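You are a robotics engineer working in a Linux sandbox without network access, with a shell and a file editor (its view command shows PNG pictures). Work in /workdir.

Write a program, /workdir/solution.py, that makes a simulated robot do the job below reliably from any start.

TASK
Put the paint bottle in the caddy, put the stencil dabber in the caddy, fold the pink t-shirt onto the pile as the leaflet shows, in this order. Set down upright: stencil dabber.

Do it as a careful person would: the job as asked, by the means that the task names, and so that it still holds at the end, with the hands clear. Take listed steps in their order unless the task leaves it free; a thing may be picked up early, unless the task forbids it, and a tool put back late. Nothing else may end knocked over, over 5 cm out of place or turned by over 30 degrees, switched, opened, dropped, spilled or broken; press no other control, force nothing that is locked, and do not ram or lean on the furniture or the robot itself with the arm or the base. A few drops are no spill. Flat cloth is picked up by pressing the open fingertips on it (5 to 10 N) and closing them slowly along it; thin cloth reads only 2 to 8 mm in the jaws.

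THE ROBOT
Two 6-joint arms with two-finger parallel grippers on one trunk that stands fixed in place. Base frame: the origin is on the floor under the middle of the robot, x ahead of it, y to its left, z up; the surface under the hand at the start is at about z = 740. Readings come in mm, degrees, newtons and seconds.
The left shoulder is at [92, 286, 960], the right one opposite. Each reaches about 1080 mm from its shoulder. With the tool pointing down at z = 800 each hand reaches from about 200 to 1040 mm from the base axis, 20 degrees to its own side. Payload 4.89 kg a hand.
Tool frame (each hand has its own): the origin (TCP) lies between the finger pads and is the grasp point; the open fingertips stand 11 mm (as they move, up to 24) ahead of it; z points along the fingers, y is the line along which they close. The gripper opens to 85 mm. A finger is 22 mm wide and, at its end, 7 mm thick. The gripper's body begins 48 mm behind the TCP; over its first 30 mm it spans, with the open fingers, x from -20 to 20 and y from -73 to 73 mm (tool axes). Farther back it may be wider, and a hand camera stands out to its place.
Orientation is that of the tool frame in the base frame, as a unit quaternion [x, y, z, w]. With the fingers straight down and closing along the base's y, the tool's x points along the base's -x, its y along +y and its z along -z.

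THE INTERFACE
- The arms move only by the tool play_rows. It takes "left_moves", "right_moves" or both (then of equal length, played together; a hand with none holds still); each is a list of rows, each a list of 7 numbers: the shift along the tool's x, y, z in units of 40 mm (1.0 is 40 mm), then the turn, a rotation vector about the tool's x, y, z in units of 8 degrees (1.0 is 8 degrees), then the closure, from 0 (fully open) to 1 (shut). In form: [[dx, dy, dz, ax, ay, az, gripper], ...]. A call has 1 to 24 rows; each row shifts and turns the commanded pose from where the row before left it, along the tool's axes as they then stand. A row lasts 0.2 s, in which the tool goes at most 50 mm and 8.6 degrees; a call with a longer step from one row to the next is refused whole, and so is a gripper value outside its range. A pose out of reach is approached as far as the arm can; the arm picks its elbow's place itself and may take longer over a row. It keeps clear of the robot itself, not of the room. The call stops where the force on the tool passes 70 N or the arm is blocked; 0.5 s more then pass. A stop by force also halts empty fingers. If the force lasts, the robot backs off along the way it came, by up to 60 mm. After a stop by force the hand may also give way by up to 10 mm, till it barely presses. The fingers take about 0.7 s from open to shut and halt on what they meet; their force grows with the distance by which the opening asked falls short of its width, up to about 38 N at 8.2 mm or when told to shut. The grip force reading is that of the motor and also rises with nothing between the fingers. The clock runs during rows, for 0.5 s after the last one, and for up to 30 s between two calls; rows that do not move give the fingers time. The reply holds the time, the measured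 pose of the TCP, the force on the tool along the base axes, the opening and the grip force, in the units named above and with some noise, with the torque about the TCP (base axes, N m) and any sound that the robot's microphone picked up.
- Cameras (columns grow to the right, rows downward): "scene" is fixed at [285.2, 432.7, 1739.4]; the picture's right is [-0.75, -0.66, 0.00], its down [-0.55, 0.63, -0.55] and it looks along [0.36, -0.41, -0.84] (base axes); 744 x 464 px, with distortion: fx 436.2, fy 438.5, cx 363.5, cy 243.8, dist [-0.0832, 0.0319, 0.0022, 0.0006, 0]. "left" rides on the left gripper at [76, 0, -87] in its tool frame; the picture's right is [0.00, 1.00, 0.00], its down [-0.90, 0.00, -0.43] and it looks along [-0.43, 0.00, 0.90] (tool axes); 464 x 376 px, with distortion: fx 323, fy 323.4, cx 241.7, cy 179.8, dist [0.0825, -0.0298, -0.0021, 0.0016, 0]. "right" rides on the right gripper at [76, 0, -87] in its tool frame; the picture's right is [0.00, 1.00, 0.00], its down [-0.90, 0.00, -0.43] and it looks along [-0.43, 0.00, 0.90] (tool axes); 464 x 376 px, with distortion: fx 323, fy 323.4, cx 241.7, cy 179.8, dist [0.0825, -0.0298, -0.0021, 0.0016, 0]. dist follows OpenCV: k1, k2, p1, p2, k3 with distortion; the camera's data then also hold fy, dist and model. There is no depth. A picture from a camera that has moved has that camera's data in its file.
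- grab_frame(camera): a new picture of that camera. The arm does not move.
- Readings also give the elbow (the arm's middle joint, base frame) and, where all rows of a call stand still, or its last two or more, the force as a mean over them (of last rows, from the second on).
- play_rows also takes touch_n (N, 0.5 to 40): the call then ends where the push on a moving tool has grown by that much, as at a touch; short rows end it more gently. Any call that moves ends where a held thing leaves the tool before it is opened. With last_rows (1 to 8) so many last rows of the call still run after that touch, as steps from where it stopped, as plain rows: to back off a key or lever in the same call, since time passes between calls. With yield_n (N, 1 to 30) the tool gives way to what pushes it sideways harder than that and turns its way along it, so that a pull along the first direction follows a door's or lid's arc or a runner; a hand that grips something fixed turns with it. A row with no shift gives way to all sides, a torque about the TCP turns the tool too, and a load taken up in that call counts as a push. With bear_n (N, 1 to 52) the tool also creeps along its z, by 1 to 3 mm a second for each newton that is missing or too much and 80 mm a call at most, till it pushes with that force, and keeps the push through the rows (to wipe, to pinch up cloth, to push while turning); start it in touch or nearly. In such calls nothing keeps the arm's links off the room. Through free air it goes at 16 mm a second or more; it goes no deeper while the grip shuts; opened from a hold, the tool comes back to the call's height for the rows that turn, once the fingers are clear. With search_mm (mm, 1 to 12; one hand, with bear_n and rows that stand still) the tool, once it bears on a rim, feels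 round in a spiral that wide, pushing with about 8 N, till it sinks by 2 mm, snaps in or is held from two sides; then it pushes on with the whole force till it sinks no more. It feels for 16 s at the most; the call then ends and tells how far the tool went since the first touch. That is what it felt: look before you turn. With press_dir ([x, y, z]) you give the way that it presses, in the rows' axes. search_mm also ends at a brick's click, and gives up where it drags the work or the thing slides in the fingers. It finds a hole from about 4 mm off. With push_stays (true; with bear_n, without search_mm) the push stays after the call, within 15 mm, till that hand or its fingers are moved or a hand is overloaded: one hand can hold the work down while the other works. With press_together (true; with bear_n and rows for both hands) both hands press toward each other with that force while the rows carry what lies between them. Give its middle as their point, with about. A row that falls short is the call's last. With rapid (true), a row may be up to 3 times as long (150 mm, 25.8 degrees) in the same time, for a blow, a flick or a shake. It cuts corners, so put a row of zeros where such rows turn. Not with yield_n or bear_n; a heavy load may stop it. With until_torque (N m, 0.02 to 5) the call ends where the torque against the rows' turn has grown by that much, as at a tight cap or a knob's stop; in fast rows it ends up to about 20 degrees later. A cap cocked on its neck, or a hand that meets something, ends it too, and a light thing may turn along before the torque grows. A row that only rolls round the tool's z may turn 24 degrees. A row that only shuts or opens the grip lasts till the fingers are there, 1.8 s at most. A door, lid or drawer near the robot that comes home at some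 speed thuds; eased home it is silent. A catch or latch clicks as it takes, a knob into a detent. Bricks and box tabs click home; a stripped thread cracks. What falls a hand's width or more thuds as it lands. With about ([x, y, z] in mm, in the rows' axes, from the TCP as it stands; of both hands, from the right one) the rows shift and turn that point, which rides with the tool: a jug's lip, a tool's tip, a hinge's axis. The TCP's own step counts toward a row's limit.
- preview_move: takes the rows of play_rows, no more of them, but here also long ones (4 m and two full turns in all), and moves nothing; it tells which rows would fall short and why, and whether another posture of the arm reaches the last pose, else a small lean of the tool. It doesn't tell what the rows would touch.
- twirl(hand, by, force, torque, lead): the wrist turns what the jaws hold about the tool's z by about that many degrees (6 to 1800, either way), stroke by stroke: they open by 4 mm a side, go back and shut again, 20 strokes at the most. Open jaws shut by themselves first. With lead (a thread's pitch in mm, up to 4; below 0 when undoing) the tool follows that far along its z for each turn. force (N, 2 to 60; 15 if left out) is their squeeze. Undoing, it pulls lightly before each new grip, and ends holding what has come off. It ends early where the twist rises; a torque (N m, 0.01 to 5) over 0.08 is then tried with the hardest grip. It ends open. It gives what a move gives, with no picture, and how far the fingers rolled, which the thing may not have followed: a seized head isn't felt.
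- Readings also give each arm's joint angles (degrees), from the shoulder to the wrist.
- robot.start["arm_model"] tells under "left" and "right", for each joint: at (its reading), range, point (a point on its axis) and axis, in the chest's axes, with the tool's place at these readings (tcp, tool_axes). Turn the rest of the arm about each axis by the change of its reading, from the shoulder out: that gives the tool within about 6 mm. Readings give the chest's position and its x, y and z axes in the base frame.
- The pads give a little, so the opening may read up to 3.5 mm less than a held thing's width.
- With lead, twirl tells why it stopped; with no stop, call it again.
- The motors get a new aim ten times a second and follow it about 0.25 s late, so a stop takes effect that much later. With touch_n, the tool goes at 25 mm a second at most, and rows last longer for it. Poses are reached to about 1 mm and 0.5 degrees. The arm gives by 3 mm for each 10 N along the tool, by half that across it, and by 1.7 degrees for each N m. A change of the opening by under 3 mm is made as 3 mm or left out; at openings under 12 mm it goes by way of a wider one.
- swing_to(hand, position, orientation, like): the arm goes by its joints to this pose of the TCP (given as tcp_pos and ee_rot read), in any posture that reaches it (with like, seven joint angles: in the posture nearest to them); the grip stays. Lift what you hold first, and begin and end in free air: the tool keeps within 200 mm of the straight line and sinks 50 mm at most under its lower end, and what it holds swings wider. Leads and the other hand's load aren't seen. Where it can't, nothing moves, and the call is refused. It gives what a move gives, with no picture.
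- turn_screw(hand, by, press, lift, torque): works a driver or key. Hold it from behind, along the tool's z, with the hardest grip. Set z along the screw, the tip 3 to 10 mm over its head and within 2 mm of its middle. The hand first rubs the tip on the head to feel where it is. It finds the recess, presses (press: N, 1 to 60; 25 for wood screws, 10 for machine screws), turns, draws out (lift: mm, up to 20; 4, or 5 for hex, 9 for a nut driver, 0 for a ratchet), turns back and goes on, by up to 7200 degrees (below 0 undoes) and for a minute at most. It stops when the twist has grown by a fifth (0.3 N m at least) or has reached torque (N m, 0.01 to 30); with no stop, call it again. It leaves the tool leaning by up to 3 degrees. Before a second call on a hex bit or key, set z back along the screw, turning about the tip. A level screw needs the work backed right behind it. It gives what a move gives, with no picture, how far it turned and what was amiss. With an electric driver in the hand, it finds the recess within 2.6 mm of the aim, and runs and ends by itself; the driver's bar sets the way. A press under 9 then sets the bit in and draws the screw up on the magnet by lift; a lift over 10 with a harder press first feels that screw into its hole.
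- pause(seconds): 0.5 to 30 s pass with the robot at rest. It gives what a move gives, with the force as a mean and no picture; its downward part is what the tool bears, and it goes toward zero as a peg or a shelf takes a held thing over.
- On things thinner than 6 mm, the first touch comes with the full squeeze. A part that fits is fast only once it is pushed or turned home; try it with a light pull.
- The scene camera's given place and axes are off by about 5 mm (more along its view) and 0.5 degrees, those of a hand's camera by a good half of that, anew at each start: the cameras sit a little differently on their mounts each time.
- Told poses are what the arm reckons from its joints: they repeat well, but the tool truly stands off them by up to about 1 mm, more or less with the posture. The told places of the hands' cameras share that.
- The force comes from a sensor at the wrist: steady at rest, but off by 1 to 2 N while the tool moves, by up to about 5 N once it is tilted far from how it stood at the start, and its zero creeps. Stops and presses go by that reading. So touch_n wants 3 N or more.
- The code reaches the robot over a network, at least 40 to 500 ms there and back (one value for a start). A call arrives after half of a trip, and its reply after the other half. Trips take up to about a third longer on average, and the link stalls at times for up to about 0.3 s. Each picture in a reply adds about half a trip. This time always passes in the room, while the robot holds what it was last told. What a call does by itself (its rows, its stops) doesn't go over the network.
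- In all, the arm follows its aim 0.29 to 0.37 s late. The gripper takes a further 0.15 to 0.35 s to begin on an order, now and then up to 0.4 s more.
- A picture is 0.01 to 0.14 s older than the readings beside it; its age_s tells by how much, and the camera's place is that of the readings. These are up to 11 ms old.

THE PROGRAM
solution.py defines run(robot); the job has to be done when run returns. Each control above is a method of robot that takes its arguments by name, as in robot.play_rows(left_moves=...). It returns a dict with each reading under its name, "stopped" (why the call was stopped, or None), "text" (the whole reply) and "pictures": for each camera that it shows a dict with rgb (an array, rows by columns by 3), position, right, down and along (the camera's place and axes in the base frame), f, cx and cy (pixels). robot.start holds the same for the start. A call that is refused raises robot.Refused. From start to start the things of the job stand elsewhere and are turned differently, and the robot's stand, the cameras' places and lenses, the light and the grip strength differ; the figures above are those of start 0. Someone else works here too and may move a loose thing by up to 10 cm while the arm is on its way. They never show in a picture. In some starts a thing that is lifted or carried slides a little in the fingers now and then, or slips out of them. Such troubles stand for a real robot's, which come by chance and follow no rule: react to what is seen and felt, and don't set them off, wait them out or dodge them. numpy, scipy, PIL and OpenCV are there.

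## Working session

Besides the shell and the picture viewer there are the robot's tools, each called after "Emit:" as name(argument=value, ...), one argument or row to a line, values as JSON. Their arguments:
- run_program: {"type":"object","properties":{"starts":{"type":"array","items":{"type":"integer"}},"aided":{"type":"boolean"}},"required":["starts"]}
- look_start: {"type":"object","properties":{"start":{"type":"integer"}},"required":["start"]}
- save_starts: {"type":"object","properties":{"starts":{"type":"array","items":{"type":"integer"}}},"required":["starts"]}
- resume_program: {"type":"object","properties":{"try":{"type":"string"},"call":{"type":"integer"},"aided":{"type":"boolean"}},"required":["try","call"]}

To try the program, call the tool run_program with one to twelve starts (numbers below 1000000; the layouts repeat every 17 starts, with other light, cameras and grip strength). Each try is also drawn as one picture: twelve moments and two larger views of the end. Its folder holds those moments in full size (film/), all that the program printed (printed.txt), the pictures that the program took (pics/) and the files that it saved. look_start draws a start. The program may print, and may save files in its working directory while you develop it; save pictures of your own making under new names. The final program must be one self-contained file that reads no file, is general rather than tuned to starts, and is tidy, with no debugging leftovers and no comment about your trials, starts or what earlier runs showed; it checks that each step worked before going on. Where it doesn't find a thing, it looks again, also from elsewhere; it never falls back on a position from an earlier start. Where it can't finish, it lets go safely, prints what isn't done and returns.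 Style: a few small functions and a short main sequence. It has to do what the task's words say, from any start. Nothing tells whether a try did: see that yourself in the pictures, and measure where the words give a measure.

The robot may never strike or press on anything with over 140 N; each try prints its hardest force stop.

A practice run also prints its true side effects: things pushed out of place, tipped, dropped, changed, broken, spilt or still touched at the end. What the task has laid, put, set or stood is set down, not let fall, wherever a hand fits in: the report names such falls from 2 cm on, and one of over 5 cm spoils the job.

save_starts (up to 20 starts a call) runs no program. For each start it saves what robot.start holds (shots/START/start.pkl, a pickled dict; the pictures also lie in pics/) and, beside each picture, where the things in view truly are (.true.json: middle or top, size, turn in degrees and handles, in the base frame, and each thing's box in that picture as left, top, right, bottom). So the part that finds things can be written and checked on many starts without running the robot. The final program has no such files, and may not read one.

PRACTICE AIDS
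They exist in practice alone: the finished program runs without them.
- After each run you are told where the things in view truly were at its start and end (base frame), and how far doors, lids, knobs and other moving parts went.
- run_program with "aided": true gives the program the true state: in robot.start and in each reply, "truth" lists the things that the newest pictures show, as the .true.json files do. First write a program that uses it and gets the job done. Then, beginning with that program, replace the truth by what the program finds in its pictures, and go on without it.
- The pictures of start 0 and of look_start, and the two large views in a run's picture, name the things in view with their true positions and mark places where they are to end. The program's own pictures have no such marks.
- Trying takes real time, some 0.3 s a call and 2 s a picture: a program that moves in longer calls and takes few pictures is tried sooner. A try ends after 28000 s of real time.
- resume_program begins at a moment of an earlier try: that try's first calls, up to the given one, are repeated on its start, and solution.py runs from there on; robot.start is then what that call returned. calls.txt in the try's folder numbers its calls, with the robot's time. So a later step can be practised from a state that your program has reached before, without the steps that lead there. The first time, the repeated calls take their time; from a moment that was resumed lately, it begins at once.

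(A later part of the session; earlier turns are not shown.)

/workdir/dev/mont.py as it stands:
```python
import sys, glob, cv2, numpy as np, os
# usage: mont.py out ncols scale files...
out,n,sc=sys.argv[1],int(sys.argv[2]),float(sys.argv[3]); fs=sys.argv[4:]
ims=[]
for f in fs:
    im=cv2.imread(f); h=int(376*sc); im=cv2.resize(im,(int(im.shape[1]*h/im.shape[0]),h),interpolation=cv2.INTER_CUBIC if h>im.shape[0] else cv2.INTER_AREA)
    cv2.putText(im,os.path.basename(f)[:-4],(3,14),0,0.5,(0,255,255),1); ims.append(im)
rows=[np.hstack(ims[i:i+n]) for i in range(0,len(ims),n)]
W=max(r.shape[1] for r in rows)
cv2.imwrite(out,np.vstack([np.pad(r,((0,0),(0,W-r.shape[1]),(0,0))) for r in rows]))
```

```bash
cd /workdir/dev; cat p2_see.py p3_stow.py; sed -n 125,150p p4_fold.py
```

```text
# ---------------------------------------------------------------- seeing

class View:
    """A new picture of a hand camera, with a mask for each colour and one for what the hand itself hides."""

    def __init__(self, rig, hand):
        picture = rig.robot.grab_frame(camera=hand)["pictures"][hand]
        self.told = np.array(picture["position"]), np.array([picture["right"], picture["down"], picture["along"]]).T
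        self.lens = np.array([[picture["f"], 0, picture["cx"]], [0, picture["fy"], picture["cy"]], [0, 0, 1]])
        self.distortion, self.size = np.array(picture["dist"], float), picture["rgb"].shape[:2]
        self.mount(np.zeros(6))
        position, axes = rig.pose(hand)
        self.hidden = self.silhouette([position + part @ axes.T for part in finger_shapes(rig.gap(hand)) + rig.load[hand]])
        self.hidden[:3] = self.hidden[-3:] = self.hidden[:, :3] = self.hidden[:, -3:] = True
        self.masks = {name: mask & ~self.hidden for name, mask in colour_masks(picture["rgb"]).items()}
        self.mount(rig.trim[hand])

    def mount(self, trim):
        eye, axes = self.told
        self.eye, self.axes = eye + axes @ trim[:3], axes @ Rotation.from_rotvec(np.radians(trim[3:])).as_matrix()

    def pixels(self, points):
        seen = (points - self.eye) @ self.axes
        rays = np.clip(seen / np.maximum(seen[:, 2:], 1), -1.5, 1.5)
        rays[:, 2] = 1
        return cv2.projectPoints(rays, np.zeros(3), np.zeros(3), self.lens, self.distortion)[0][:, 0]

    def points(self, pixels, height):
        """Where these pixels lie, if they are so high over the table."""
        flat = cv2.undistortPoints(np.array(pixels, float).reshape(-1, 1, 2), self.lens, self.distortion)[:, 0]
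        rays = np.c_[flat, np.ones(len(flat))] @ self.axes.T
        return self.eye + rays * (TABLE + height - self.eye[2]) / np.minimum(rays[:, 2:], -1e-3)

    def silhouette(self, parts):
        mask = np.zeros(self.size, np.uint8)
        for part in parts:
            cv2.fillConvexPoly(mask, cv2.convexHull((self.pixels(part) * 8).astype(np.int32)), 1, shift=3)
        return mask > 0

    def blobs(self, colour, least):
        """The patches of a colour with at least so many pixels, largest first."""
        _, labels, stats, _ = cv2.connectedComponentsWithStats(morph(self.masks[colour], cv2.MORPH_OPEN, 3).astype(np.uint8))
        return [labels == k for k in 1 + np.argsort(-stats[1:, 4]) if stats[k, 4] >= least]

    def rim(self, colour):
        """The pixels along the free outline of the largest patch of a colour."""
        for blob in self.blobs(colour, 1500)[:1]:
            line = np.vstack(cv2.findContours(blob.astype(np.uint8), cv2.RETR_EXTERNAL, cv2.CHAIN_APPROX_NONE)[0])[:, 0]
            return line[~morph(self.hidden, cv2.MORPH_DILATE, 7)[line[:, 1], line[:, 0]]]
        return np.zeros((0, 2))


def morph(mask, operation, size):
    return cv2.morphologyEx(mask.astype(np.uint8), operation, np.ones((size, size), np.uint8)) > 0


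def finger_shapes(gap):
    inner, tip = gap / 2, 26 - 12 * (gap / OPEN) ** 2.5
    pad = [(x, y, z) for x in (-14, 14) for y, z in ((inner - 3, tip), (inner + 11, tip), (inner + 24, tip - 30), (inner - 3, -45))]
    link = [(x, y, z) for x in (-20, 20) for y, z in ((inner + 30, tip - 45), (75, -55), (inner, -55))]
    return [np.array(pad + link) * [1, side, 1] for side in (1, -1)]


def colour_masks(rgb):
    """Sorts the pixels by their logarithmic tint; the two small things are told by how they differ from the table."""
    r, g, b = np.moveaxis(np.log(cv2.GaussianBlur(rgb.astype(np.float32), (0, 0), 0.8) + 1), -1, 0)
    red, blue = r - g, b - g
    wood = (red - blue > 0.25) & (red > 0.1) & (blue < -0.06)
    pink = (red + blue > 0.26) & (blue > -0.06) & (red > 0.17) & (r > 4.25)
    lighter, redder, bluer = (x - np.median(x[wood] if wood.any() else x) for x in (g, red, blue))
    caddy = (blue - red > 0.3) & (blue > 0.1) & (red < -0.18)
    dull = (lighter < 0.3) & (bluer > 0.13) & (redder > -0.45) & (redder + bluer < 0.13)
    return {"wood": wood, "pink": pink, "caddy": caddy,
            "floor": (np.abs(red - blue) < 0.25) & (red + blue < 0.26) & (red > -0.08),
            "green": (red < -0.08) & (blue < 0.1 * red - 0.02),
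            "foam": dull, "label": dull & (bluer - redder > 0.52),
            "paint bottle": (lighter > 0.25) & (redder < -0.12) & (redder > -0.42) & (bluer > 0.09) & (redder + bluer < 0.05),
            "stencil dabber": morph((bluer < 0.2 * lighter - 0.115) & (redder > -0.3) & (lighter > -0.6), cv2.MORPH_CLOSE, 7)}


def look(rig, hand, target, height, yaw=0.0, tilt=0.0):
    """A view of a place from so high over the table; the camera tilts further where the arm is too short."""
    for tilt in np.arange(tilt, 50, 4):
        axes = tool(yaw, tilt - 25.5)
        eye = Frame(target, yaw)(-height * np.tan(np.radians(tilt)), 0, height)
        position = eye - axes @ [76, 0, -87]
        if in_reach(hand, position, axes):
            break
    rig.travel(hand, position, axes)
    return View(rig, hand)


def outline(views, colour, height):
    rims = [(view, view.rim(colour)) for view in views]
    return np.vstack([np.zeros((0, 3))] + [view.points(rim, height) for view, rim in rims if len(rim)])


def distances(points, polygon):
    sides = np.roll(polygon, -1, axis=0) - polygon
    offsets = points[:, None] - polygon
    along = np.clip((offsets * sides).sum(-1) / (sides * sides).sum(-1), 0, 1)
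    return np.linalg.norm(offsets - along[..., None] * sides, axis=-1).min(1)


def fit_outline(points, polygon, guess, scales=(30, 8, 2)):
    """The frame that lays the polygon on the points, and the share of them that it explains."""
    pose = [*guess.origin[:2], guess.yaw]
    for scale in scales:
        pose = least_squares(lambda p: distances(Frame(p, p[2]).local(points[::2]), polygon), pose,
                             loss="cauchy", f_scale=scale, x_scale=[1, 1, 0.2]).x
    frame = Frame(pose, pose[2])
    return frame, np.mean(distances(frame.local(points), polygon) < 5)


def bounding_box(points, yaw):
    """The smallest rectangle round the points: its middle, headed near yaw, its length and its width."""
    frame = Frame(points.mean(0), yaw)
    middle, (length, width), angle = cv2.minAreaRect(frame.local(points).astype(np.float32))
    quarters = round(angle / 90)
    length, width = (width, length) if quarters % 2 else (length, width)
    return Frame(frame(*middle), yaw + angle - 90 * quarters), length, width


# ---------------------------------------------------------------- the bottle and the dabber

Thing = namedtuple("Thing", "name dark_part profile grip_height grip_width")  # the profile lists (height, radius)
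Sighting = namedtuple("Sighting", "frame upright score")
BOTTLE = Thing("paint bottle", "label", [(0, 17.5), (58, 17.5), (67, 11.5), (84, 11.5)], 52, 35)
DABBER = Thing("stencil dabber", "foam", [(0, 20), (18, 20), (19, 8), (37, 8), (42, 13), (51, 13), (56, 8)], 46, 25.5)
CADDY = Thing("caddy", None, None, None, None)
CADDY_INSIDE, CADDY_FLOOR, CADDY_RIM = np.array([65.0, 40.0]), 4.0, 35.0
SEARCH = [(600, 160), (820, 160), (600, -60), (600, 380), (820, 380), (820, -60), (440, 160)]


def shapes(thing, upright):
    """Convex parts in the thing's own frame; a lying one points along u, with its foot at the origin."""
    if thing is CADDY:
        return [np.array([(i * u, j * v, z) for i in (1, -1) for j in (1, -1)
                          for u, v in ((70, 38), (68, 43), (63, 45)) for z in (0, CADDY_RIM)], float)]
    around = np.radians(np.arange(0, 360, 24))
    rings = [np.c_[r * np.cos(around), r * np.sin(around), np.full(len(around), z)] for z, r in thing.profile]
    if not upright:
        rings = [ring[:, [2, 1, 0]] + thing.profile[0][1] * UP for ring in rings]
    return [np.vstack(pair) for pair in zip(rings, rings[1:])]


def match(view, blob, parts, frame, free):
    """How well a shape at this frame covers a patch, from 0 to 1, and its area. The free pixels may fill it too."""
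    model = view.silhouette([frame.origin + part @ frame.axes.T for part in parts]) & ~view.hidden
    return np.count_nonzero(model & (blob | free)) / np.count_nonzero(model | blob), np.count_nonzero(model)


def sight(view, thing):
    """Where the view shows the thing, standing or lying, or None. Only the caddy may be partly hidden."""
    if thing is CADDY:
        free, stances = view.masks[BOTTLE.name] | view.masks[DABBER.name] | view.masks["foam"], [(True, range(0, 180, 20))]
    else:
        free, stances = morph(view.masks[thing.dark_part] | view.masks[thing.name], cv2.MORPH_CLOSE, 5), [(True, [0]), (False, range(0, 360, 20))]
    border, found = morph(view.hidden, cv2.MORPH_DILATE, 3), []
    for blob in view.blobs(thing.name, 150)[:5]:
        for upright, yaws in stances if thing is CADDY or np.count_nonzero(blob & border) < 5 else ():
            parts = shapes(thing, upright)
            middle = np.vstack(parts[-2:] if thing is BOTTLE else parts).mean(0)
            centre = view.points(np.argwhere(blob).mean(0)[::-1], middle[2])[0]

            def placed(pose):
                return Frame(Frame(centre[:2] + pose[:2], pose[2])(-middle[0]), pose[2])

            def misfit(pose):
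                return -match(view, blob, parts, placed(pose), free)[0]

            first = min((np.array([0.0, 0.0, yaw]) for yaw in yaws), key=misfit)
            if misfit(first) < -0.35:
                best = minimize(misfit, first, method="Nelder-Mead", options={
                    "initial_simplex": first + np.vstack([np.zeros(3), np.diag([8, 8, 10])]), "xatol": 0.4, "fatol": 0.01})
                share, area = match(view, blob, parts, placed(best.x), free)
                if share > (0.66 if upright else 0.76):
                    found.append(Sighting(placed(best.x), upright, share + 0.2 * np.log(area) + 0.06 * upright))
    return max(found, key=lambda seen: seen.score, default=None)


def find(rig, thing, last=None):
    """Looks where the thing was last seen, then all over the table, and confirms it from straight above."""
    for place in ([last.origin] if last else []) + SEARCH:
        for height in (400, 320, 320):
            seen = sight(look(rig, "left", Frame(place)(35), height), thing)
            if not seen:
                break
            if height < 400 and np.linalg.norm(seen.frame.origin - place) < 20:
                return seen
            place = seen.frame.origin
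    raise Trouble(f"the {thing.name} was not found")


def lean_for(places, height):
    """The least lean with which the left hand reaches all these frames."""
    return next((lean for lean in range(0, 40, 3)
                 if all(in_reach("left", place(0, 0, height), tool(place.yaw, lean)) for place in places)), 40)


def outward(point):
    return Frame(point, heading(point - SHOULDER["left"]))


def pick(rig, thing, place, lean):
    """Takes a standing thing from above, looking again on the way down. Tells whether it is held."""
    axes = tool(place.yaw, lean)
    rig.rise(190, "left")
    for height in (200, 113):
        before = (height - 95) * np.tan(np.radians(lean))
        rig.must(f"the {thing.name}", left=[(place(-before, 0, height), axes, OPEN), (), ()])
        seen = sight(View(rig, "left"), thing)
        if not seen or not seen.upright or np.linalg.norm(seen.frame.origin - place.origin) > 15:
            return False
        place = seen.frame
    narrowed = [(place(0, 0, 113), None, thing.grip_width + 24), (), (place(0, 0, thing.grip_height),)]
    if rig.move(5, touch=7, left=narrowed):
        rig.grip(left=SHUT)
    return holds(rig)


def holds(rig):
    return rig.aim["left"][2] < 1 and rig.gap("left") > 14


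def set_down(rig, place, axes, height):
    """Lowers what the left hand holds till it stands, lets go and lifts clear."""
    rig.move(20, left=[(place(0, 0, height + 22), axes)])
    rig.move(4, touch=4, left=[(place(0, 0, height - 12),)])
    rig.grip(left=rig.gap("left") + 14)
    rig.rise(150, "left")


def carry(rig, thing, caddy, spot, lean):
    """Takes the held thing low over the table to a spot in the caddy and sets it down there."""
    height = thing.grip_height + 68
    rig.move(20, left=[(np.r_[rig.pose("left")[0][:2], TABLE + height],)])
    for _ in range(3):
        place = outward(caddy(spot))
        if not holds(rig) or not rig.move(24, left=[(place(0, 0, height), tool(place.yaw, lean)), (), ()]):
            return
        view = View(rig, "left")
        clear = ~morph(view.hidden | view.masks[BOTTLE.name], cv2.MORPH_DILATE, 25)
        expected, blue = view.silhouette([caddy.origin + shapes(CADDY, True)[0] @ caddy.axes.T]), view.masks["caddy"]
        if np.count_nonzero(clear & expected & blue) > 0.8 * np.count_nonzero(clear & (expected | blue)):
            return set_down(rig, place, tool(place.yaw, lean), thing.grip_height + CADDY_FLOOR)
        caddy = facing(find(rig, CADDY, caddy).frame, caddy.yaw)
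    raise Trouble("the caddy would not stay in place")


def facing(frame, yaw):
    """The frame, turned half round if that brings its heading nearer to yaw."""
    return Frame(frame.origin, yaw + (frame.yaw - yaw + 90) % 180 - 90)


def free_spot(rig):
    """The place well in reach, headed outward, that has most bare table round it."""
    view = look(rig, "left", (700, 280), 480)
    bare = morph(view.masks["wood"], cv2.MORPH_CLOSE, 9) & ~morph(view.masks[DABBER.name], cv2.MORPH_OPEN, 7) & ~view.hidden
    room = cv2.distanceTransform(bare.astype(np.uint8), cv2.DIST_L2, 3).ravel()
    places = view.points(np.argwhere(np.ones(view.size))[:, ::-1], 0)
    handy = np.abs(np.linalg.norm((places - SHOULDER["left"])[:, :2], axis=1) - 640) < 140
    return outward(places[np.argmax(room * handy)])


def take_lying(rig, thing, lying, along, lean):
    """Takes and lifts a fallen thing so far from its foot, the fingers leaning toward it. Returns their heading, or None."""
    place, width = outward(lying(along + 14 * np.tan(np.radians(lean)))), 2 * np.interp(along, *zip(*thing.profile))
    yaw = place.yaw + np.clip((lying.yaw - place.yaw) % 360 - 180, -145, 145)
    axes = tool(yaw, lean) if lean else reaching("left", [place(0, 0, 130)], yaw)
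    rig.travel("left", place(-100, 0, 200), tool(place.yaw))
    rig.must(f"the {thing.name}", left=[(place(-50, 0, 180), axes), (place(0, 0, 130), None, width + 18), (), ()])
    rig.move(5, touch=5, left=[(place(0, 0, 15),)])
    if rig.pose("left")[0][2] < TABLE + 40:
        rig.move(left=[(rig.pose("left")[0] + 3 * UP,)])
        rig.grip(left=SHUT)
    if abs(rig.gap("left") - width) > 2.2:
        rig.grip(left=width + 18)
    rig.move(20, left=[(place(0, 0, 125),)])
    return yaw if holds(rig) else None


def stand_up(rig, thing, lying, along):
    """Lays a fallen thing on a free spot with its foot outward, takes it again aslant and stands it there."""
    spot = free_spot(rig)
    yaw = take_lying(rig, thing, lying, along, 0)
    if yaw is None:
        return lying
    axes, place = turn(UP, spot.yaw - yaw) @ rig.aim["left"][1], Frame(spot(70 - along))
    rig.move(24, left=[(place(0, 0, 135), axes)])
    set_down(rig, place, axes, 28)
    seen = find(rig, thing, spot)
    if not seen.upright and take_lying(rig, thing, seen.frame, thing.grip_height - 4, 38) is not None:
        upright = tool(spot.yaw + 135, -52)
        rig.move(24, left=[(spot(0, 0, 150), tool(spot.yaw + 65)), (spot(0, 0, 110), upright)])
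        set_down(rig, spot, upright, thing.grip_height + 7)
        rig.move(left=[(spot(0, 0, 200), tool(spot.yaw + 65), OPEN)])
    return spot


def stow(rig, thing, other, known):
    """Stands the thing in the caddy, in the end that leaves most room for the other one."""
    rig.park("right")
    for attempt in range(8):
        for each in (CADDY, other, thing):
            seen = find(rig, each, known.get(each.name))
            known[each.name] = seen.frame
        caddy, neighbour = known[CADDY.name], known[other.name].origin
        inside = caddy.local(seen.frame.origin)
        if seen.upright and np.all(np.abs(inside) < CADDY_INSIDE - 12) and (thing is DABBER or abs(inside[0]) > 15):
            return
        if not seen.upright:
            known[thing.name] = stand_up(rig, thing, seen.frame, (thing.grip_height - 4, 10)[attempt % 2])
            continue
        spot = -31 * np.sign(caddy.local(neighbour)[0] or 1)
        wall = caddy(*np.clip(inside, -CADDY_INSIDE, CADDY_INSIDE))
        nearest = min((neighbour, wall) if np.any(np.abs(inside) > CADDY_INSIDE) else (neighbour,),
                      key=lambda point: np.linalg.norm(point - seen.frame.origin)) - seen.frame.origin
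        place = outward(seen.frame.origin)
        if np.linalg.norm(nearest) < 110:
            place = facing(Frame(place.origin, heading(nearest)), place.yaw)
        lean = lean_for([place, outward(caddy(spot))], 130)
        if pick(rig, thing, place, lean):
            rig.load["left"] = [(part * [1.15, 1.15, 1] - thing.grip_height * UP) @ rig.pose("left")[1] for part in shapes(thing, True)]
            carry(rig, thing, caddy, spot, lean)
            known[thing.name], rig.load["left"] = Frame(rig.pose("left")[0]), []
        rig.grip(left=max(rig.aim["left"][2], 50))
    raise Trouble(f"the {thing.name} would not stand in the caddy")

        cloth, polygon = see(rig, cloth)
        hang, v = overhang(cloth(), edge), polygon[0, 1] - 13
        aside = clear_goal(cloth, (np.clip(cloth()[1], *WORK_Y) - cloth()[1]) * edge.axes[:, 1], edge.yaw, polygon, obstacles)
        near = clear_goal(cloth, (hang - wanted) * edge.axes[:, 0], edge.yaw + np.clip(cloth.yaw - edge.yaw, -1, 1), polygon, obstacles)
        if polygon[:, 0].max() > 300 and (abs(cloth.local(aside())[1]) > 22 or abs(aside.yaw - cloth.yaw) > 2.5):
            v *= np.sign(cloth.local(aside(180))[1])
            goal, spots = aside, {"left": (max(hang, 4) + 24, v), "right": (320, v)}
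        elif not -7 < cloth.local(near())[0] < 10:
            u = wanted + 26 if hang < wanted else min(polygon[:, 0].max() - 80, 230)
            goal, spots = near, {"left": (u, v), "right": (u, -v)}
        else:
            return cloth, polygon
        slide(rig, cloth, goal, spots, depth)
        cloth = goal
    raise Trouble("the shirt would not slide to the table's edge")


def pat(rig, cloth, height, gap, **spots):
    """Presses the cloth down to this height at each hand's spots (u, v), so that its creases set."""
    def dabs(hand, spot, heights):
        axes = reaching(hand, [cloth(*spot, height + 56)], cloth.yaw)
        return [fingertips(cloth(*spot, height + z), axes, gap) for z in heights]

    rig.rise(150, *spots)
    rig.must("the creases", **{hand: dabs(hand, places[0], (110, 56)) for hand, places in spots.items()})
    rig.must("the creases", **{hand: [point for spot in places for point in dabs(hand, spot, (56, 10, 0, 0, 46, 56))]
```

```bash
cd /workdir; cat dev/dbg.py dev/S dev/L dev/sub.py; ls runs/036_start11 runs/036_start11/pics | head -100; grep -n "^17[0-9] \|^16[5-9] " runs/036_start11/calls.txt | cut -c1-250
```

```text
# ======== dev wrapper
import time, pickle, builtins
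_t0 = time.time(); _truth = {}; _views = []; _n = [0]
def log(*a):
    open("log.txt", "a").write(" ".join(str(np.round(x, 1).tolist()) if isinstance(x, (np.ndarray, float, np.floating)) else str(x) for x in a) + "\n")
def _wrap(name, after=None, before=None):
    f = globals()[name]
    def g(*a, **k):
        if before: before(*a, **k)
        r = f(*a, **k)
        if after: after(r, *a, **k)
        return r
    globals()[name] = g
class _Robot:
    def __init__(s, r): s.r = r; s.start = r.start; s.Refused = r.Refused; s.n = 0
    def __getattr__(s, name):
        def call(**k):
            r = getattr(s.r, name)(**k)
            if name != "preview_move" or 1: s.n += 1
            for t in r.get("truth", []):
                if "centre" in t and (t["name"] not in _truth or "green" not in t["name"] or t["centre"][2] > 765): _truth[t["name"]] = t
            if name == "grab_frame": s.pic = r["pictures"][k["camera"]]
            if name == "play_rows" and (r["stopped"] or "short" in r["text"]) and "as much as was asked" not in r["text"]:
                log("  !! call", s.n, r["stopped"], [l for l in r["text"].splitlines() if not l.startswith(("clock", "left_", "right_", "chest")) and "joints allow" not in l], np.round(r["left_tcp_pos"]).tolist(), np.round(r["right_tcp_pos"]).tolist())
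            return r
        return call
_vi = View.__init__
def _init(s, rig, hand):
    _vi(s, rig, hand); s.rgb = rig.robot.pic["rgb"]; _views.append(s)
    if SAVE: _store.append(dict(rig.robot.pic, pose=rig.pose(hand), gap=rig.gap(hand), truth=list(_truth.values()), trim=rig.trim[hand], hand=hand, tag=_tag[0])); pickle.dump(_store, open("store.pkl", "wb"))
View.__init__ = _init
_store = []; _tag = [""]; SAVE = True
def state(rig, tag):
    r = rig.reply; _tag[0] = tag
    log(f"[{tag}] c{rig.robot.n} t={r['clock']:.0f} real={time.time()-_t0:.0f}", *[f"| {h[0]} {np.round(r[h+'_tcp_pos']).astype(int).tolist()} F={r[h+'_contact_force'][2]} gap={r[h+'_finger_gap']}" for h in HANDS])
def own(F):
    t = _truth.get("pink t-shirt")
    return "" if not t else f"own {[[int(round(x)) for x in (np.array(c) - F.origin) @ F.axes] for c in t['own_corners'] + [t['neck']]]} top {t['top_z'] - TABLE:.0f}"
def keep(name, views, F, z, box, marks=()):
    U, V = np.meshgrid(np.arange(box[1], box[0], -1.), np.arange(box[3], box[2], -1.), indexing="ij")
    P = F.origin + np.dstack([U, V, np.full_like(U, z)]) @ F.axes.T
    out = np.zeros(U.shape + (3,), np.uint8); best = np.full(U.shape, 1e9)
    for v in views:
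        q = (P - v.eye) @ v.axes; x, y = q[..., 0] / q[..., 2], q[..., 1] / q[..., 2]; r2 = x * x + y * y; k = v.distortion
        gg = 1 + k[0] * r2 + k[1] * r2 * r2
        px = (v.lens[0, 0] * (x * gg + 2 * k[2] * x * y + k[3] * (r2 + 2 * x * x)) + v.lens[0, 2]).astype(np.float32)
        py = (v.lens[1, 1] * (y * gg + k[2] * (r2 + 2 * y * y) + 2 * k[3] * x * y) + v.lens[1, 2]).astype(np.float32)
        d = np.where(cv2.remap((~v.hidden).astype(np.uint8), px, py, 0) > 0, np.linalg.norm(q, axis=-1), 1e9)
        im = cv2.remap(v.rgb, px, py, cv2.INTER_CUBIC); out[d < best] = im[d < best]; best = np.minimum(best, d)
    for poly in marks:
        cv2.polylines(out, [np.array([(box[3] - b, box[1] - a) for a, b in poly]).round().astype(np.int32)], True, (0, 255, 255), 1)
    _n[0] += 1; cv2.imwrite(f"{name}{_n[0]:02d}.png", out[..., ::-1])
def _box(a, b, w): return [(a, w), (b, w), (b, -w), (a, -w)]
def _err(n, F): return np.round(F.origin[:2] - _truth[n]["centre"][:2], 1) if n in _truth else ""
_wrap("find", lambda r, rig, th, *a: log("  find", th.name, r.frame.origin[:2], r.upright, round(r.score, 2), "err", _err(th.name, r.frame)))
_wrap("pick", lambda r, rig, th, place, lean: state(rig, f"pick {th.name} {r} lean {lean}"))
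_wrap("free_spot", lambda r, rig: log("  spot", r.origin[:2], r.yaw))
_wrap("take_lying", lambda r, rig, th, ly, al, lean: (state(rig, f"take_lying {th.name} {al} {lean} -> {r}"), log("   lying", ly.origin[:2], ly.yaw, _truth.get(th.name))))
_wrap("set_down", lambda r, rig, *a: state(rig, "set_down"))
_wrap("stow", lambda r, rig, th, *a: state(rig, "stowed"))
_wrap("find_shirt", lambda r, rig: (state(rig, "find_shirt"), log("  frame", r.origin[:2], r.yaw, "trim", np.round(rig.trim["right"], 2).tolist(), own(r))))
_wrap("find_edge", lambda r, rig, s: log("  edge", r.origin[:2], r.yaw))
_wrap("press", lambda r, rig, *a: state(rig, "press"))
_wrap("slide", lambda r, rig, c, g, *a: log("  slide by", c.local(g()), g.yaw - c.yaw, "to", g.origin[:2]))
_wrap("fold_arc", lambda r, h, s, side, rel, least: log("  arc", h, "release", rel, "lean", np.degrees(np.arccos(min(1, -r[0][1][2, 2])))))
_wrap("try_side", lambda r, rig, s, side, w: state(rig, f"side {side}  {r}"))
def _shirt(r, rig, guess, folded=()):
    log("  shirt", r[0].origin[:2], r[0].yaw, "ext", extents(r[1], 1), extents(r[1], -1), own(r[0]))
    keep("s", _views[-2:], r[0], 5, (-40, 470, -150, 280), [_box(0, 451, 90)])
_wrap("see_shirt", _shirt)
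def _cloth(r, views, guess, h):
    log("  cloth", r[0].origin[:2], r[0].yaw, "size", r[1][1, 0], 2 * r[1][0, 1], own(r[0]))
    if len(views) > 1: keep("t", views, r[0], h, (-40, 470, -120, 120), [_box(0, 451, 90)])
    else: keep("p", views, r[0], h, (-40, 260, -130, 130), [_box(0, 220, 90)])
_wrap("see_folded", _cloth)
_wrap("back_off", before=lambda rig, f, g, *h: (state(rig, "back_off"), log("  tilt", np.degrees(np.arctan2(-rig.aim[h[0]][1][2, 2], -rig.aim[h[0]][1][:, 2] @ f.axes[:, 0])))))
_wrap("pat", lambda r, rig, *a, **k: state(rig, "pat"))
RELIEF = True
_pinching = pinching
def pinching(rig):
    log("  gaps", rig.gap("left"), rig.gap("right"), "F", rig.push("left"), rig.push("right")); return _pinching(rig)
_wrap("take_end", lambda r, rig, b, s, hang: state(rig, f"take_end {r} hang {hang:.0f}"))
_wrap("fold_hem", lambda r, rig, *a: state(rig, "hem"))
_wrap("find_pile", lambda r, rig, *a: log("  pile", r.origin[:2], r.yaw, "err", _err("folded green t-shirt", r), _truth.get("folded green t-shirt", {}).get("yaw")))
def _end(rig, pile):
    v = look(rig, "right", pile(20), 380, pile.yaw, 4); p = outline([v], "pink", PILE_TOP + 16); b, l, w = bounding_box(p, pile.yaw)
    state(rig, "end"); log("  RESULT centre", pile.local(b.origin), "yaw", b.yaw - pile.yaw, "size", l, w, "range", np.percentile(pile.local(p), [1, 99], axis=0).T, own(pile))
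    keep("e", [v], pile, PILE_TOP + 16, (-150, 150, -130, 130), [_box(-110, 110, 90)])
_wrap("turn_over", lambda r, rig, *a: (state(rig, "turned"), _end(rig, r)))
_wrap("smooth", lambda r, rig, pile: RELIEF and relief(rig, pile, 0, 42))
_wrap("check_on_pile", before=_end)
_run = run
def run(robot):
    global print
    def print(*a): log("PRINT", *a); builtins.print(*a)
    r = _Robot(robot)
    try:
        variant(r) if "variant" in globals() else _run(r)
    except Exception:
        import traceback; log(traceback.format_exc()); builtins.print("CRASH")

def _ortho(v, P):
    q = (P - v.eye) @ v.axes; x, y = q[..., 0] / q[..., 2], q[..., 1] / q[..., 2]; r2 = x * x + y * y; k = v.distortion
    gg = 1 + k[0] * r2 + k[1] * r2 * r2
    px = (v.lens[0, 0] * (x * gg + 2 * k[2] * x * y + k[3] * (r2 + 2 * x * x)) + v.lens[0, 2]).astype(np.float32)
    py = (v.lens[1, 1] * (y * gg + k[2] * (r2 + 2 * y * y) + 2 * k[3] * x * y) + v.lens[1, 2]).astype(np.float32)
    return px, py
def relief(rig, F, u, z0=0, name="r"):
    """height map of the area round F(u); saves picture + npy"""
    vs = []
    for du, dv in ((0, -55), (0, 55), (-45, 0), (45, 0)):
        axes = tool(F.yaw, 4 - 25.5); eye = F(u + 25 + du, dv, z0 + 300)
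        for back in range(0, 200, 10):
            a = tool(F.yaw, 4 - 25.5 + np.degrees(np.arctan(back / 290))); pos = eye - back * F.axes[:, 0] - a @ [76, 0, -87]
            if in_reach("right", pos, a): break
        rig.travel("right", pos, a); vs.append(View(rig, "right"))
    U, V = np.meshgrid(np.arange(u + 135, u - 135, -1.), np.arange(120, -120, -1.), indexing="ij")
    G = []
    for v in vs:
        g = np.log(v.rgb.astype(np.float32).mean(-1) + 5); G.append(cv2.GaussianBlur(g, (0, 0), 0.9) - cv2.GaussianBlur(g, (0, 0), 6))
    zs = np.arange(z0 - 6, z0 + 56, 1.); S = []; bl = lambda a: cv2.GaussianBlur(a, (0, 0), 5)
    for z in zs:
        P = F.origin + np.dstack([U, V, np.full_like(U, z)]) @ F.axes.T; I, M = [], []
        for v, g in zip(vs, G):
            px, py = _ortho(v, P); i = cv2.remap(g, px, py, cv2.INTER_LINEAR); I.append(i / np.sqrt(cv2.GaussianBlur(i * i, (0, 0), 3) + 2e-5)); M.append(cv2.remap((~morph(v.hidden, cv2.MORPH_DILATE, 9)).astype(np.float32), px, py, 0))
        num = sum(bl(I[a] * I[b] * M[a] * M[b]) for a in range(4) for b in range(a)); den = sum(bl(M[a] * M[b]) for a in range(4) for b in range(a))
        S.append(num / (den + 0.2))
    H = cv2.medianBlur((zs[np.argmax(S, 0)] - z0).astype(np.float32), 5)
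    P = F.origin + np.dstack([U, V, cv2.GaussianBlur(H, (0, 0), 2) + z0]) @ F.axes.T
    rgb = cv2.remap(vs[2].rgb, *_ortho(vs[2], P), cv2.INTER_CUBIC)
    col = cv2.applyColorMap(np.clip(H / 45 * 255, 0, 255).astype(np.uint8), cv2.COLORMAP_TURBO)
    for r in range(25, 270, 44):
        for c in range(40, 210, 32): cv2.putText(col, f"{H[r, c]:.0f}", (c - 8, r + 4), 0, 0.38, (0, 0, 0), 1, cv2.LINE_AA)
    _n[0] += 1; cv2.imwrite(f"{name}{_n[0]:02d}.png", np.hstack([rgb[..., ::-1], col])); np.save(f"{name}{_n[0]:02d}.npy", H)
    log("  relief", _n[0], own(F))

def resumed(r):
    rig = Rig(r); rig.aim = {h: (*rig.pose(h), rig.gap(h) if rig.gap(h) > 12 else 0.0) for h in HANDS}
    return rig
def snap(rig, cams=("scene", "left", "right")):
    _n[0] += 1
    for c in cams: cv2.imwrite(f"f{_n[0]:02d}{c[0]}.png", rig.robot.grab_frame(camera=c)["pictures"][c]["rgb"][..., ::-1])
#!/bin/bash
# S run : short summary + relief montage
r=$1
for d in /workdir/runs/${r}_start*; do echo "== ${d##*start}"; grep -e "!!" -e RESULT -e "take_end" -e "side.*False" -e "pick.*False" -e Error -e "Not done" $d/log.txt | sed -e 's/, /,/g' -e 's/ t=[0-9]* real=[0-9]*//' -e 's/out of reach,approached as far as the arm can//g' -e 's/ | l.*gap=\(.*\) | r.*gap=/ gaps \1 /' | cut -c1-220; grep "  cloth" $d/log.txt | tail -1 | sed 's/, /,/g'; done
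python3 /workdir/dev/mont.py /tmp/m.png 4 ${2:-0.8} $(ls /workdir/runs/${r}_start*/r[0-9]*.png)
#!/bin/bash
# L run starts... : compact fold log
r=$1; shift
for s in "$@"; do echo "== $s"; grep -v -e "  find " -e "^\[pick" -e "^\[stowed" -e "^\[press" -e "  arc" -e "^\[pat" -e "^\[side.*True" -e "^\[find_sh" -e "  frame" -e "  pile" -e "  gaps" -e "^\[end" /workdir/runs/${r}_start$s/log.txt | sed -e 's/, /,/g' -e "s/ t=[0-9]* real=[0-9]*//" -e 's/out of reach,approached as far as the arm can//g' | cut -c1-${W:-260}; done
def sub(fn, a, b):
    s=open(fn).read(); assert s.count(a)==1, (fn, a, s.count(a)); open(fn,'w').write(s.replace(a,b))
def cut(fn, a, z, b):
    """replace from the start of a up to (not including) z"""
    s=open(fn).read(); assert s.count(a)==1, (fn, a, s.count(a)); i=s.index(a); j=s.index(z,i+1) if z else len(s); open(fn,'w').write(s[:i]+b+s[j:])
runs/036_start11:
calls.txt
film
film.png
log.txt
p08.png
p09.png
p10.png
pics
printed.txt
s01.png
s02.png
s03.png
s04.png
solution.py
store.pkl
t05.png
t06.png
t07.png

runs/036_start11/pics:
000_left.json
000_left.png
000_right.json
000_right.png
000_scene.json
000_scene.png
003_left.json
003_left.png
006_left.json
006_left.png
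008_left.json
008_left.png
010_left.json
010_left.png
013_left.json
013_left.png
015_left.json
015_left.png
017_left.json
017_left.png
020_left.json
020_left.png
026_left.json
026_left.png
036_left.json
036_left.png
039_left.json
039_left.png
041_left.json
041_left.png
043_left.json
043_left.png
046_left.json
046_left.png
048_left.json
048_left.png
050_left.json
050_left.png
052_left.json
052_left.png
055_left.json
055_left.png
057_left.json
057_left.png
060_left.json
060_left.png
062_left.json
062_left.png
064_left.json
064_left.png
067_left.json
067_left.png
073_left.json
073_left.png
083_left.json
083_left.png
085_left.json
085_left.png
087_left.json
087_left.png
089_left.json
089_left.png
092_left.json
092_left.png
094_left.json
094_left.png
098_right.json
098_right.png
100_right.json
100_right.png
103_right.json
103_right.png
105_right.json
105_right.png
108_right.json
108_right.png
110_right.json
110_right.png
113_right.json
165:165 250.0 s grab_frame
166:166 252.2 s play_rows
167:167 252.2 s grab_frame
168:168 255.4 s play_rows
169:169 255.5 s preview_move
170:170 257.6 s play_rows
171:171 258.9 s play_rows
172:172 261.7 s play_rows
173:173 263.8 s play_rows
174:174 266.9 s play_rows
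175:175 268.0 s play_rows
176:176 268.1 s grab_frame
177:177 268.2 s preview_move
178:178 268.3 s preview_move
179:179 268.4 s preview_move
```

```bash
cd /workdir; W=330 dev/L 036 11; grep -n "gaps" runs/036_start11/log.txt; grep -h "take_end" runs/03[26]_start*/log.txt | cut -c1-200
```

```text
== 11
[set_down] c26 | l [811,301,889] F=0.8 gap=48.4 | r [520,-379,1059] F=0.3 gap=85.0
[set_down] c65 | l [811,239,890] F=-0.4 gap=39.8 | r [520,-379,1060] F=0.2 gap=85.0
  edge [501.2,-122.6] -0.0
  shirt [566.7,-123.0] -0.5 ext [166.5,166.8,245.4] [166.6,166.6,245.5] own [[0,-168,2],[0,165,2],[346,251,3],[347,-254,3],[434,-1,2]] top 8
  slide by [-65.5,-0.6] 0.0 to [501.2,-123.0]
  shirt [502.3,-122.5] -0.7 ext [166.5,166.6,245.2] [166.5,166.2,245.1] own [[0,-168,2],[0,165,3],[347,251,3],[347,-253,3],[435,-1,2]] top 7
  shirt [501.2,-134.4] -1.2 ext [166.4,166.7,242.2] [87.7,90.4,90.8] own [[6,-18,17],[0,165,2],[348,252,2],[342,57,11],[434,-2,2]] top 21
  shirt [496.4,-120.8] -1.3 ext [91.3,90.0,89.5] [93.2,94.1,92.9] own [[7,-24,17],[10,29,16],[343,-56,23],[340,53,12],[434,-1,2]] top 24
  cloth [496.5,-122.1] -1.5 size 447.3 186.2 own [[7,-23,17],[10,30,16],[343,-54,23],[340,55,12],[434,2,2]] top 24
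  cloth [498.7,-122.9] -1.0 size 444.9 191.7 own [[7,-26,17],[10,30,16],[335,-56,18],[339,56,7],[429,-5,2]] top 23
  slide by [-20.5,-0.3] 0.0 to [478.2,-122.8]
  cloth [479.6,-122.6] -1.1 size 446.3 191.6 own [[5,-26,14],[8,27,9],[338,-56,18],[341,56,7],[432,-4,2]] top 23
  !! call 172 stopped in row 9 (left hand): the force on the tool passed its limit at 83 N (the readings are from after the stop); the commanded pose is now the measured one ['stops so far: 1,the hardest at 83 N','stopped in row 9 (left hand): the force on the tool passed its limit at 83 N (the readings are from after the stop);
[take_end (42,3) hang 22] c173 | l [496,-48,743] F=4.3 gap=36.3 | r [494,-191,772] F=4.9 gap=3.5
[back_off] c182 | l [710,-53,782] F=0.1 gap=3.5 | r [707,-196,781] F=0.0 gap=3.5
  tilt 119.8
[hem] c184 | l [718,-42,930] F=-0.9 gap=30.4 | r [732,-196,930] F=-0.6 gap=29.6
  cloth [514.4,-101.6] -4.4 size 227.6 206.1 own [[214,-40,5],[227,21,1],[112,-47,15],[105,68,7],[199,14,1]] top 49
  cloth [513.5,-101.7] -4.1 size 221.0 205.6 own [[213,-41,5],[222,24,2],[112,-47,15],[105,67,6],[198,14,1]] top 41
  slide by [-44.2,-3.2] 3.1 to [469.2,-101.6]
  cloth [470.8,-101.6] -0.6 size 220.5 205.3 own [[213,-42,5],[222,22,2],[112,-47,16],[106,67,6],[198,13,1]] top 41
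[take_end (42,3) hang 30] c211 | l [418,379,1059] F=-0.6 gap=85.0 | r [485,-103,767] F=6.4 gap=5.9
PRINT Not done: fold the pink t-shirt onto the pile (the rows must be a list of 1 to 24 entries).
30:  gaps 3.5 2.0 F 9.4 7.1
31:  gaps 3.1 2.0 F -0.1 0.7
37:  gaps 2.0 1.6 F 10.7 7.2
38:  gaps 2.0 2.0 F 1.2 2.2
50:  gaps 36.3 3.5 F 4.3 4.9
51:  gaps 3.5 3.5 F -0.2 0.8
[take_end (42, 3) hang 21] c168 t=273 real=491 | l [481, -69, 766] F=-0.7 gap=4.5 | r [483, -201, 767] F=0.3 gap=4.8
[take_end (42, 3) hang 29] c207 t=344 real=718 | l [422, 380, 1060] F=-0.3 gap=85.1 | r [482, -142, 767] F=1.6 gap=4.5
[take_end (42, 3) hang 20] c169 t=294 real=523 | l [482, -61, 766] F=-0.9 gap=4.4 | r [484, -202, 767] F=-1.3 gap=4.4
[take_end (42, 3) hang 30] c207 t=366 real=754 | l [419, 379, 1060] F=-0.7 gap=85.2 | r [483, -136, 767] F=0.9 gap=4.0
[take_end (42, 3) hang 20] c270 t=490 real=856 | l [484, -61, 766] F=-1.0 gap=3.5 | r [482, -198, 766] F=2.7 gap=4.5
[take_end (42, 3) hang 30] c309 t=568 real=1079 | l [420, 380, 1060] F=-0.1 gap=85.1 | r [483, -131, 767] F=3.6 gap=4.5
[take_end (42, 3) hang 22] c181 t=293 real=548 | l [533, -58, 766] F=2.2 gap=4.8 | r [534, -195, 767] F=0.6 gap=4.1
[take_end (42, 3) hang 29] c223 t=365 real=771 | l [421, 380, 1059] F=1.4 gap=85.3 | r [534, -131, 767] F=1.9 gap=4.8
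[take_end (42, 3) hang 20] c178 t=354 real=621 | l [483, -68, 766] F=1.4 gap=4.2 | r [481, -206, 767] F=-1.5 gap=4.6
[take_end (42, 3) hang 31] c218 t=440 real=864 | l [420, 380, 1060] F=0.4 gap=85.1 | r [482, -145, 767] F=0.2 gap=4.6
[take_end (42, 3) hang 19] c177 t=300 real=539 | l [482, -60, 766] F=-0.9 gap=4.8 | r [481, -198, 766] F=-0.2 gap=4.1
[take_end (42, 3) hang 28] c216 t=373 real=762 | l [420, 380, 1059] F=0.5 gap=85.3 | r [481, -132, 766] F=1.2 gap=5.2
[take_end (54, 3) hang 22] c199 t=336 real=641 | l [385, -58, 768] F=0.7 gap=4.0 | r [387, -194, 769] F=0.5 gap=4.9
[take_end (46, -11) hang 30] c241 t=416 real=882 | l [421, 379, 1061] F=0.1 gap=85.1 | r [383, -123, 767] F=3.0 gap=4.9
[take_end (42, 3) hang 22] c173 t=264 real=498 | l [496, -48, 743] F=4.3 gap=36.3 | r [494, -191, 772] F=4.9 gap=3.5
[take_end (42, 3) hang 30] c211 t=327 real=729 | l [418, 379, 1059] F=-0.6 gap=85.0 | r [485, -103, 767] F=6.4 gap=5.9
[take_end (42, 3) hang 20] c194 t=363 real=606 | l [533, -59, 766] F=-2.1 gap=4.0 | r [531, -202, 766] F=-0.3 gap=4.0
[take_end (42, 3) hang 29] c237 t=448 real=882 | l [418, 378, 1060] F=0.2 gap=85.2 | r [532, -136, 767] F=1.1 gap=4.8
[take_end (42, 3) hang 20] c213 t=386 real=750 | l [484, -60, 766] F=-1.8 gap=4.5 | r [482, -200, 766] F=2.8 gap=3.8
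[take_end (42, 3) hang 31] c251 t=460 real=998 | l [421, 381, 1059] F=0.2 gap=85.1 | r [483, -138, 766] F=3.8 gap=4.8
[take_end (42, 3) hang 20] c196 t=332 real=636 | l [482, -60, 766] F=-0.8 gap=4.4 | r [482, -203, 767] F=1.4 gap=3.7
[take_end (42, 3) hang 32] c234 t=403 real=861 | l [422, 380, 1061] F=-0.6 gap=85.1 | r [482, -134, 767] F=1.8 gap=4.4
[take_end (42, 3) hang 24] c186 t=292 real=585 | l [481, -59, 766] F=1.0 gap=4.3 | r [481, -199, 766] F=2.0 gap=4.3
[take_end (42, 3) hang 29] c225 t=362 real=808 | l [418, 379, 1060] F=-0.1 gap=85.0 | r [481, -135, 767] F=3.4 gap=4.3
[take_end (42, 3) hang 21] c186 t=344 real=635 | l [531, -37, 767] F=-0.4 gap=4.4 | r [533, -179, 766] F=-0.3 gap=4.4
[take_end (42, 3) hang 30] c226 t=420 real=893 | l [419, 379, 1062] F=0.0 gap=85.2 | r [532, -116, 767] F=0.7 gap=4.4
[take_end (42, 3) hang 20] c193 t=381 real=649 | l [484, -67, 766] F=1.0 gap=4.6 | r [482, -206, 767] F=-1.5 gap=4.6
[take_end (42, 3) hang 28] c233 t=466 real=907 | l [421, 380, 1061] F=0.5 gap=85.1 | r [483, -142, 767] F=-0.9 gap=4.6
[take_end (42, 3) hang 21] c182 t=291 real=565 | l [534, -39, 765] F=1.2 gap=4.0 | r [532, -179, 767] F=-2.2 gap=4.8
[take_end (42, 3) hang 30] c224 t=367 real=813 | l [420, 379, 1062] F=0.2 gap=84.8 | r [533, -116, 767] F=-1.7 gap=6.0
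```

```bash
cd /workdir; python3 dev/mont.py /tmp/m.png 6 1 runs/036_start11/t0[567].png runs/036_start11/p08.png runs/036_start11/p09.png runs/036_start11/p10.png
```

```text
(no output)
```

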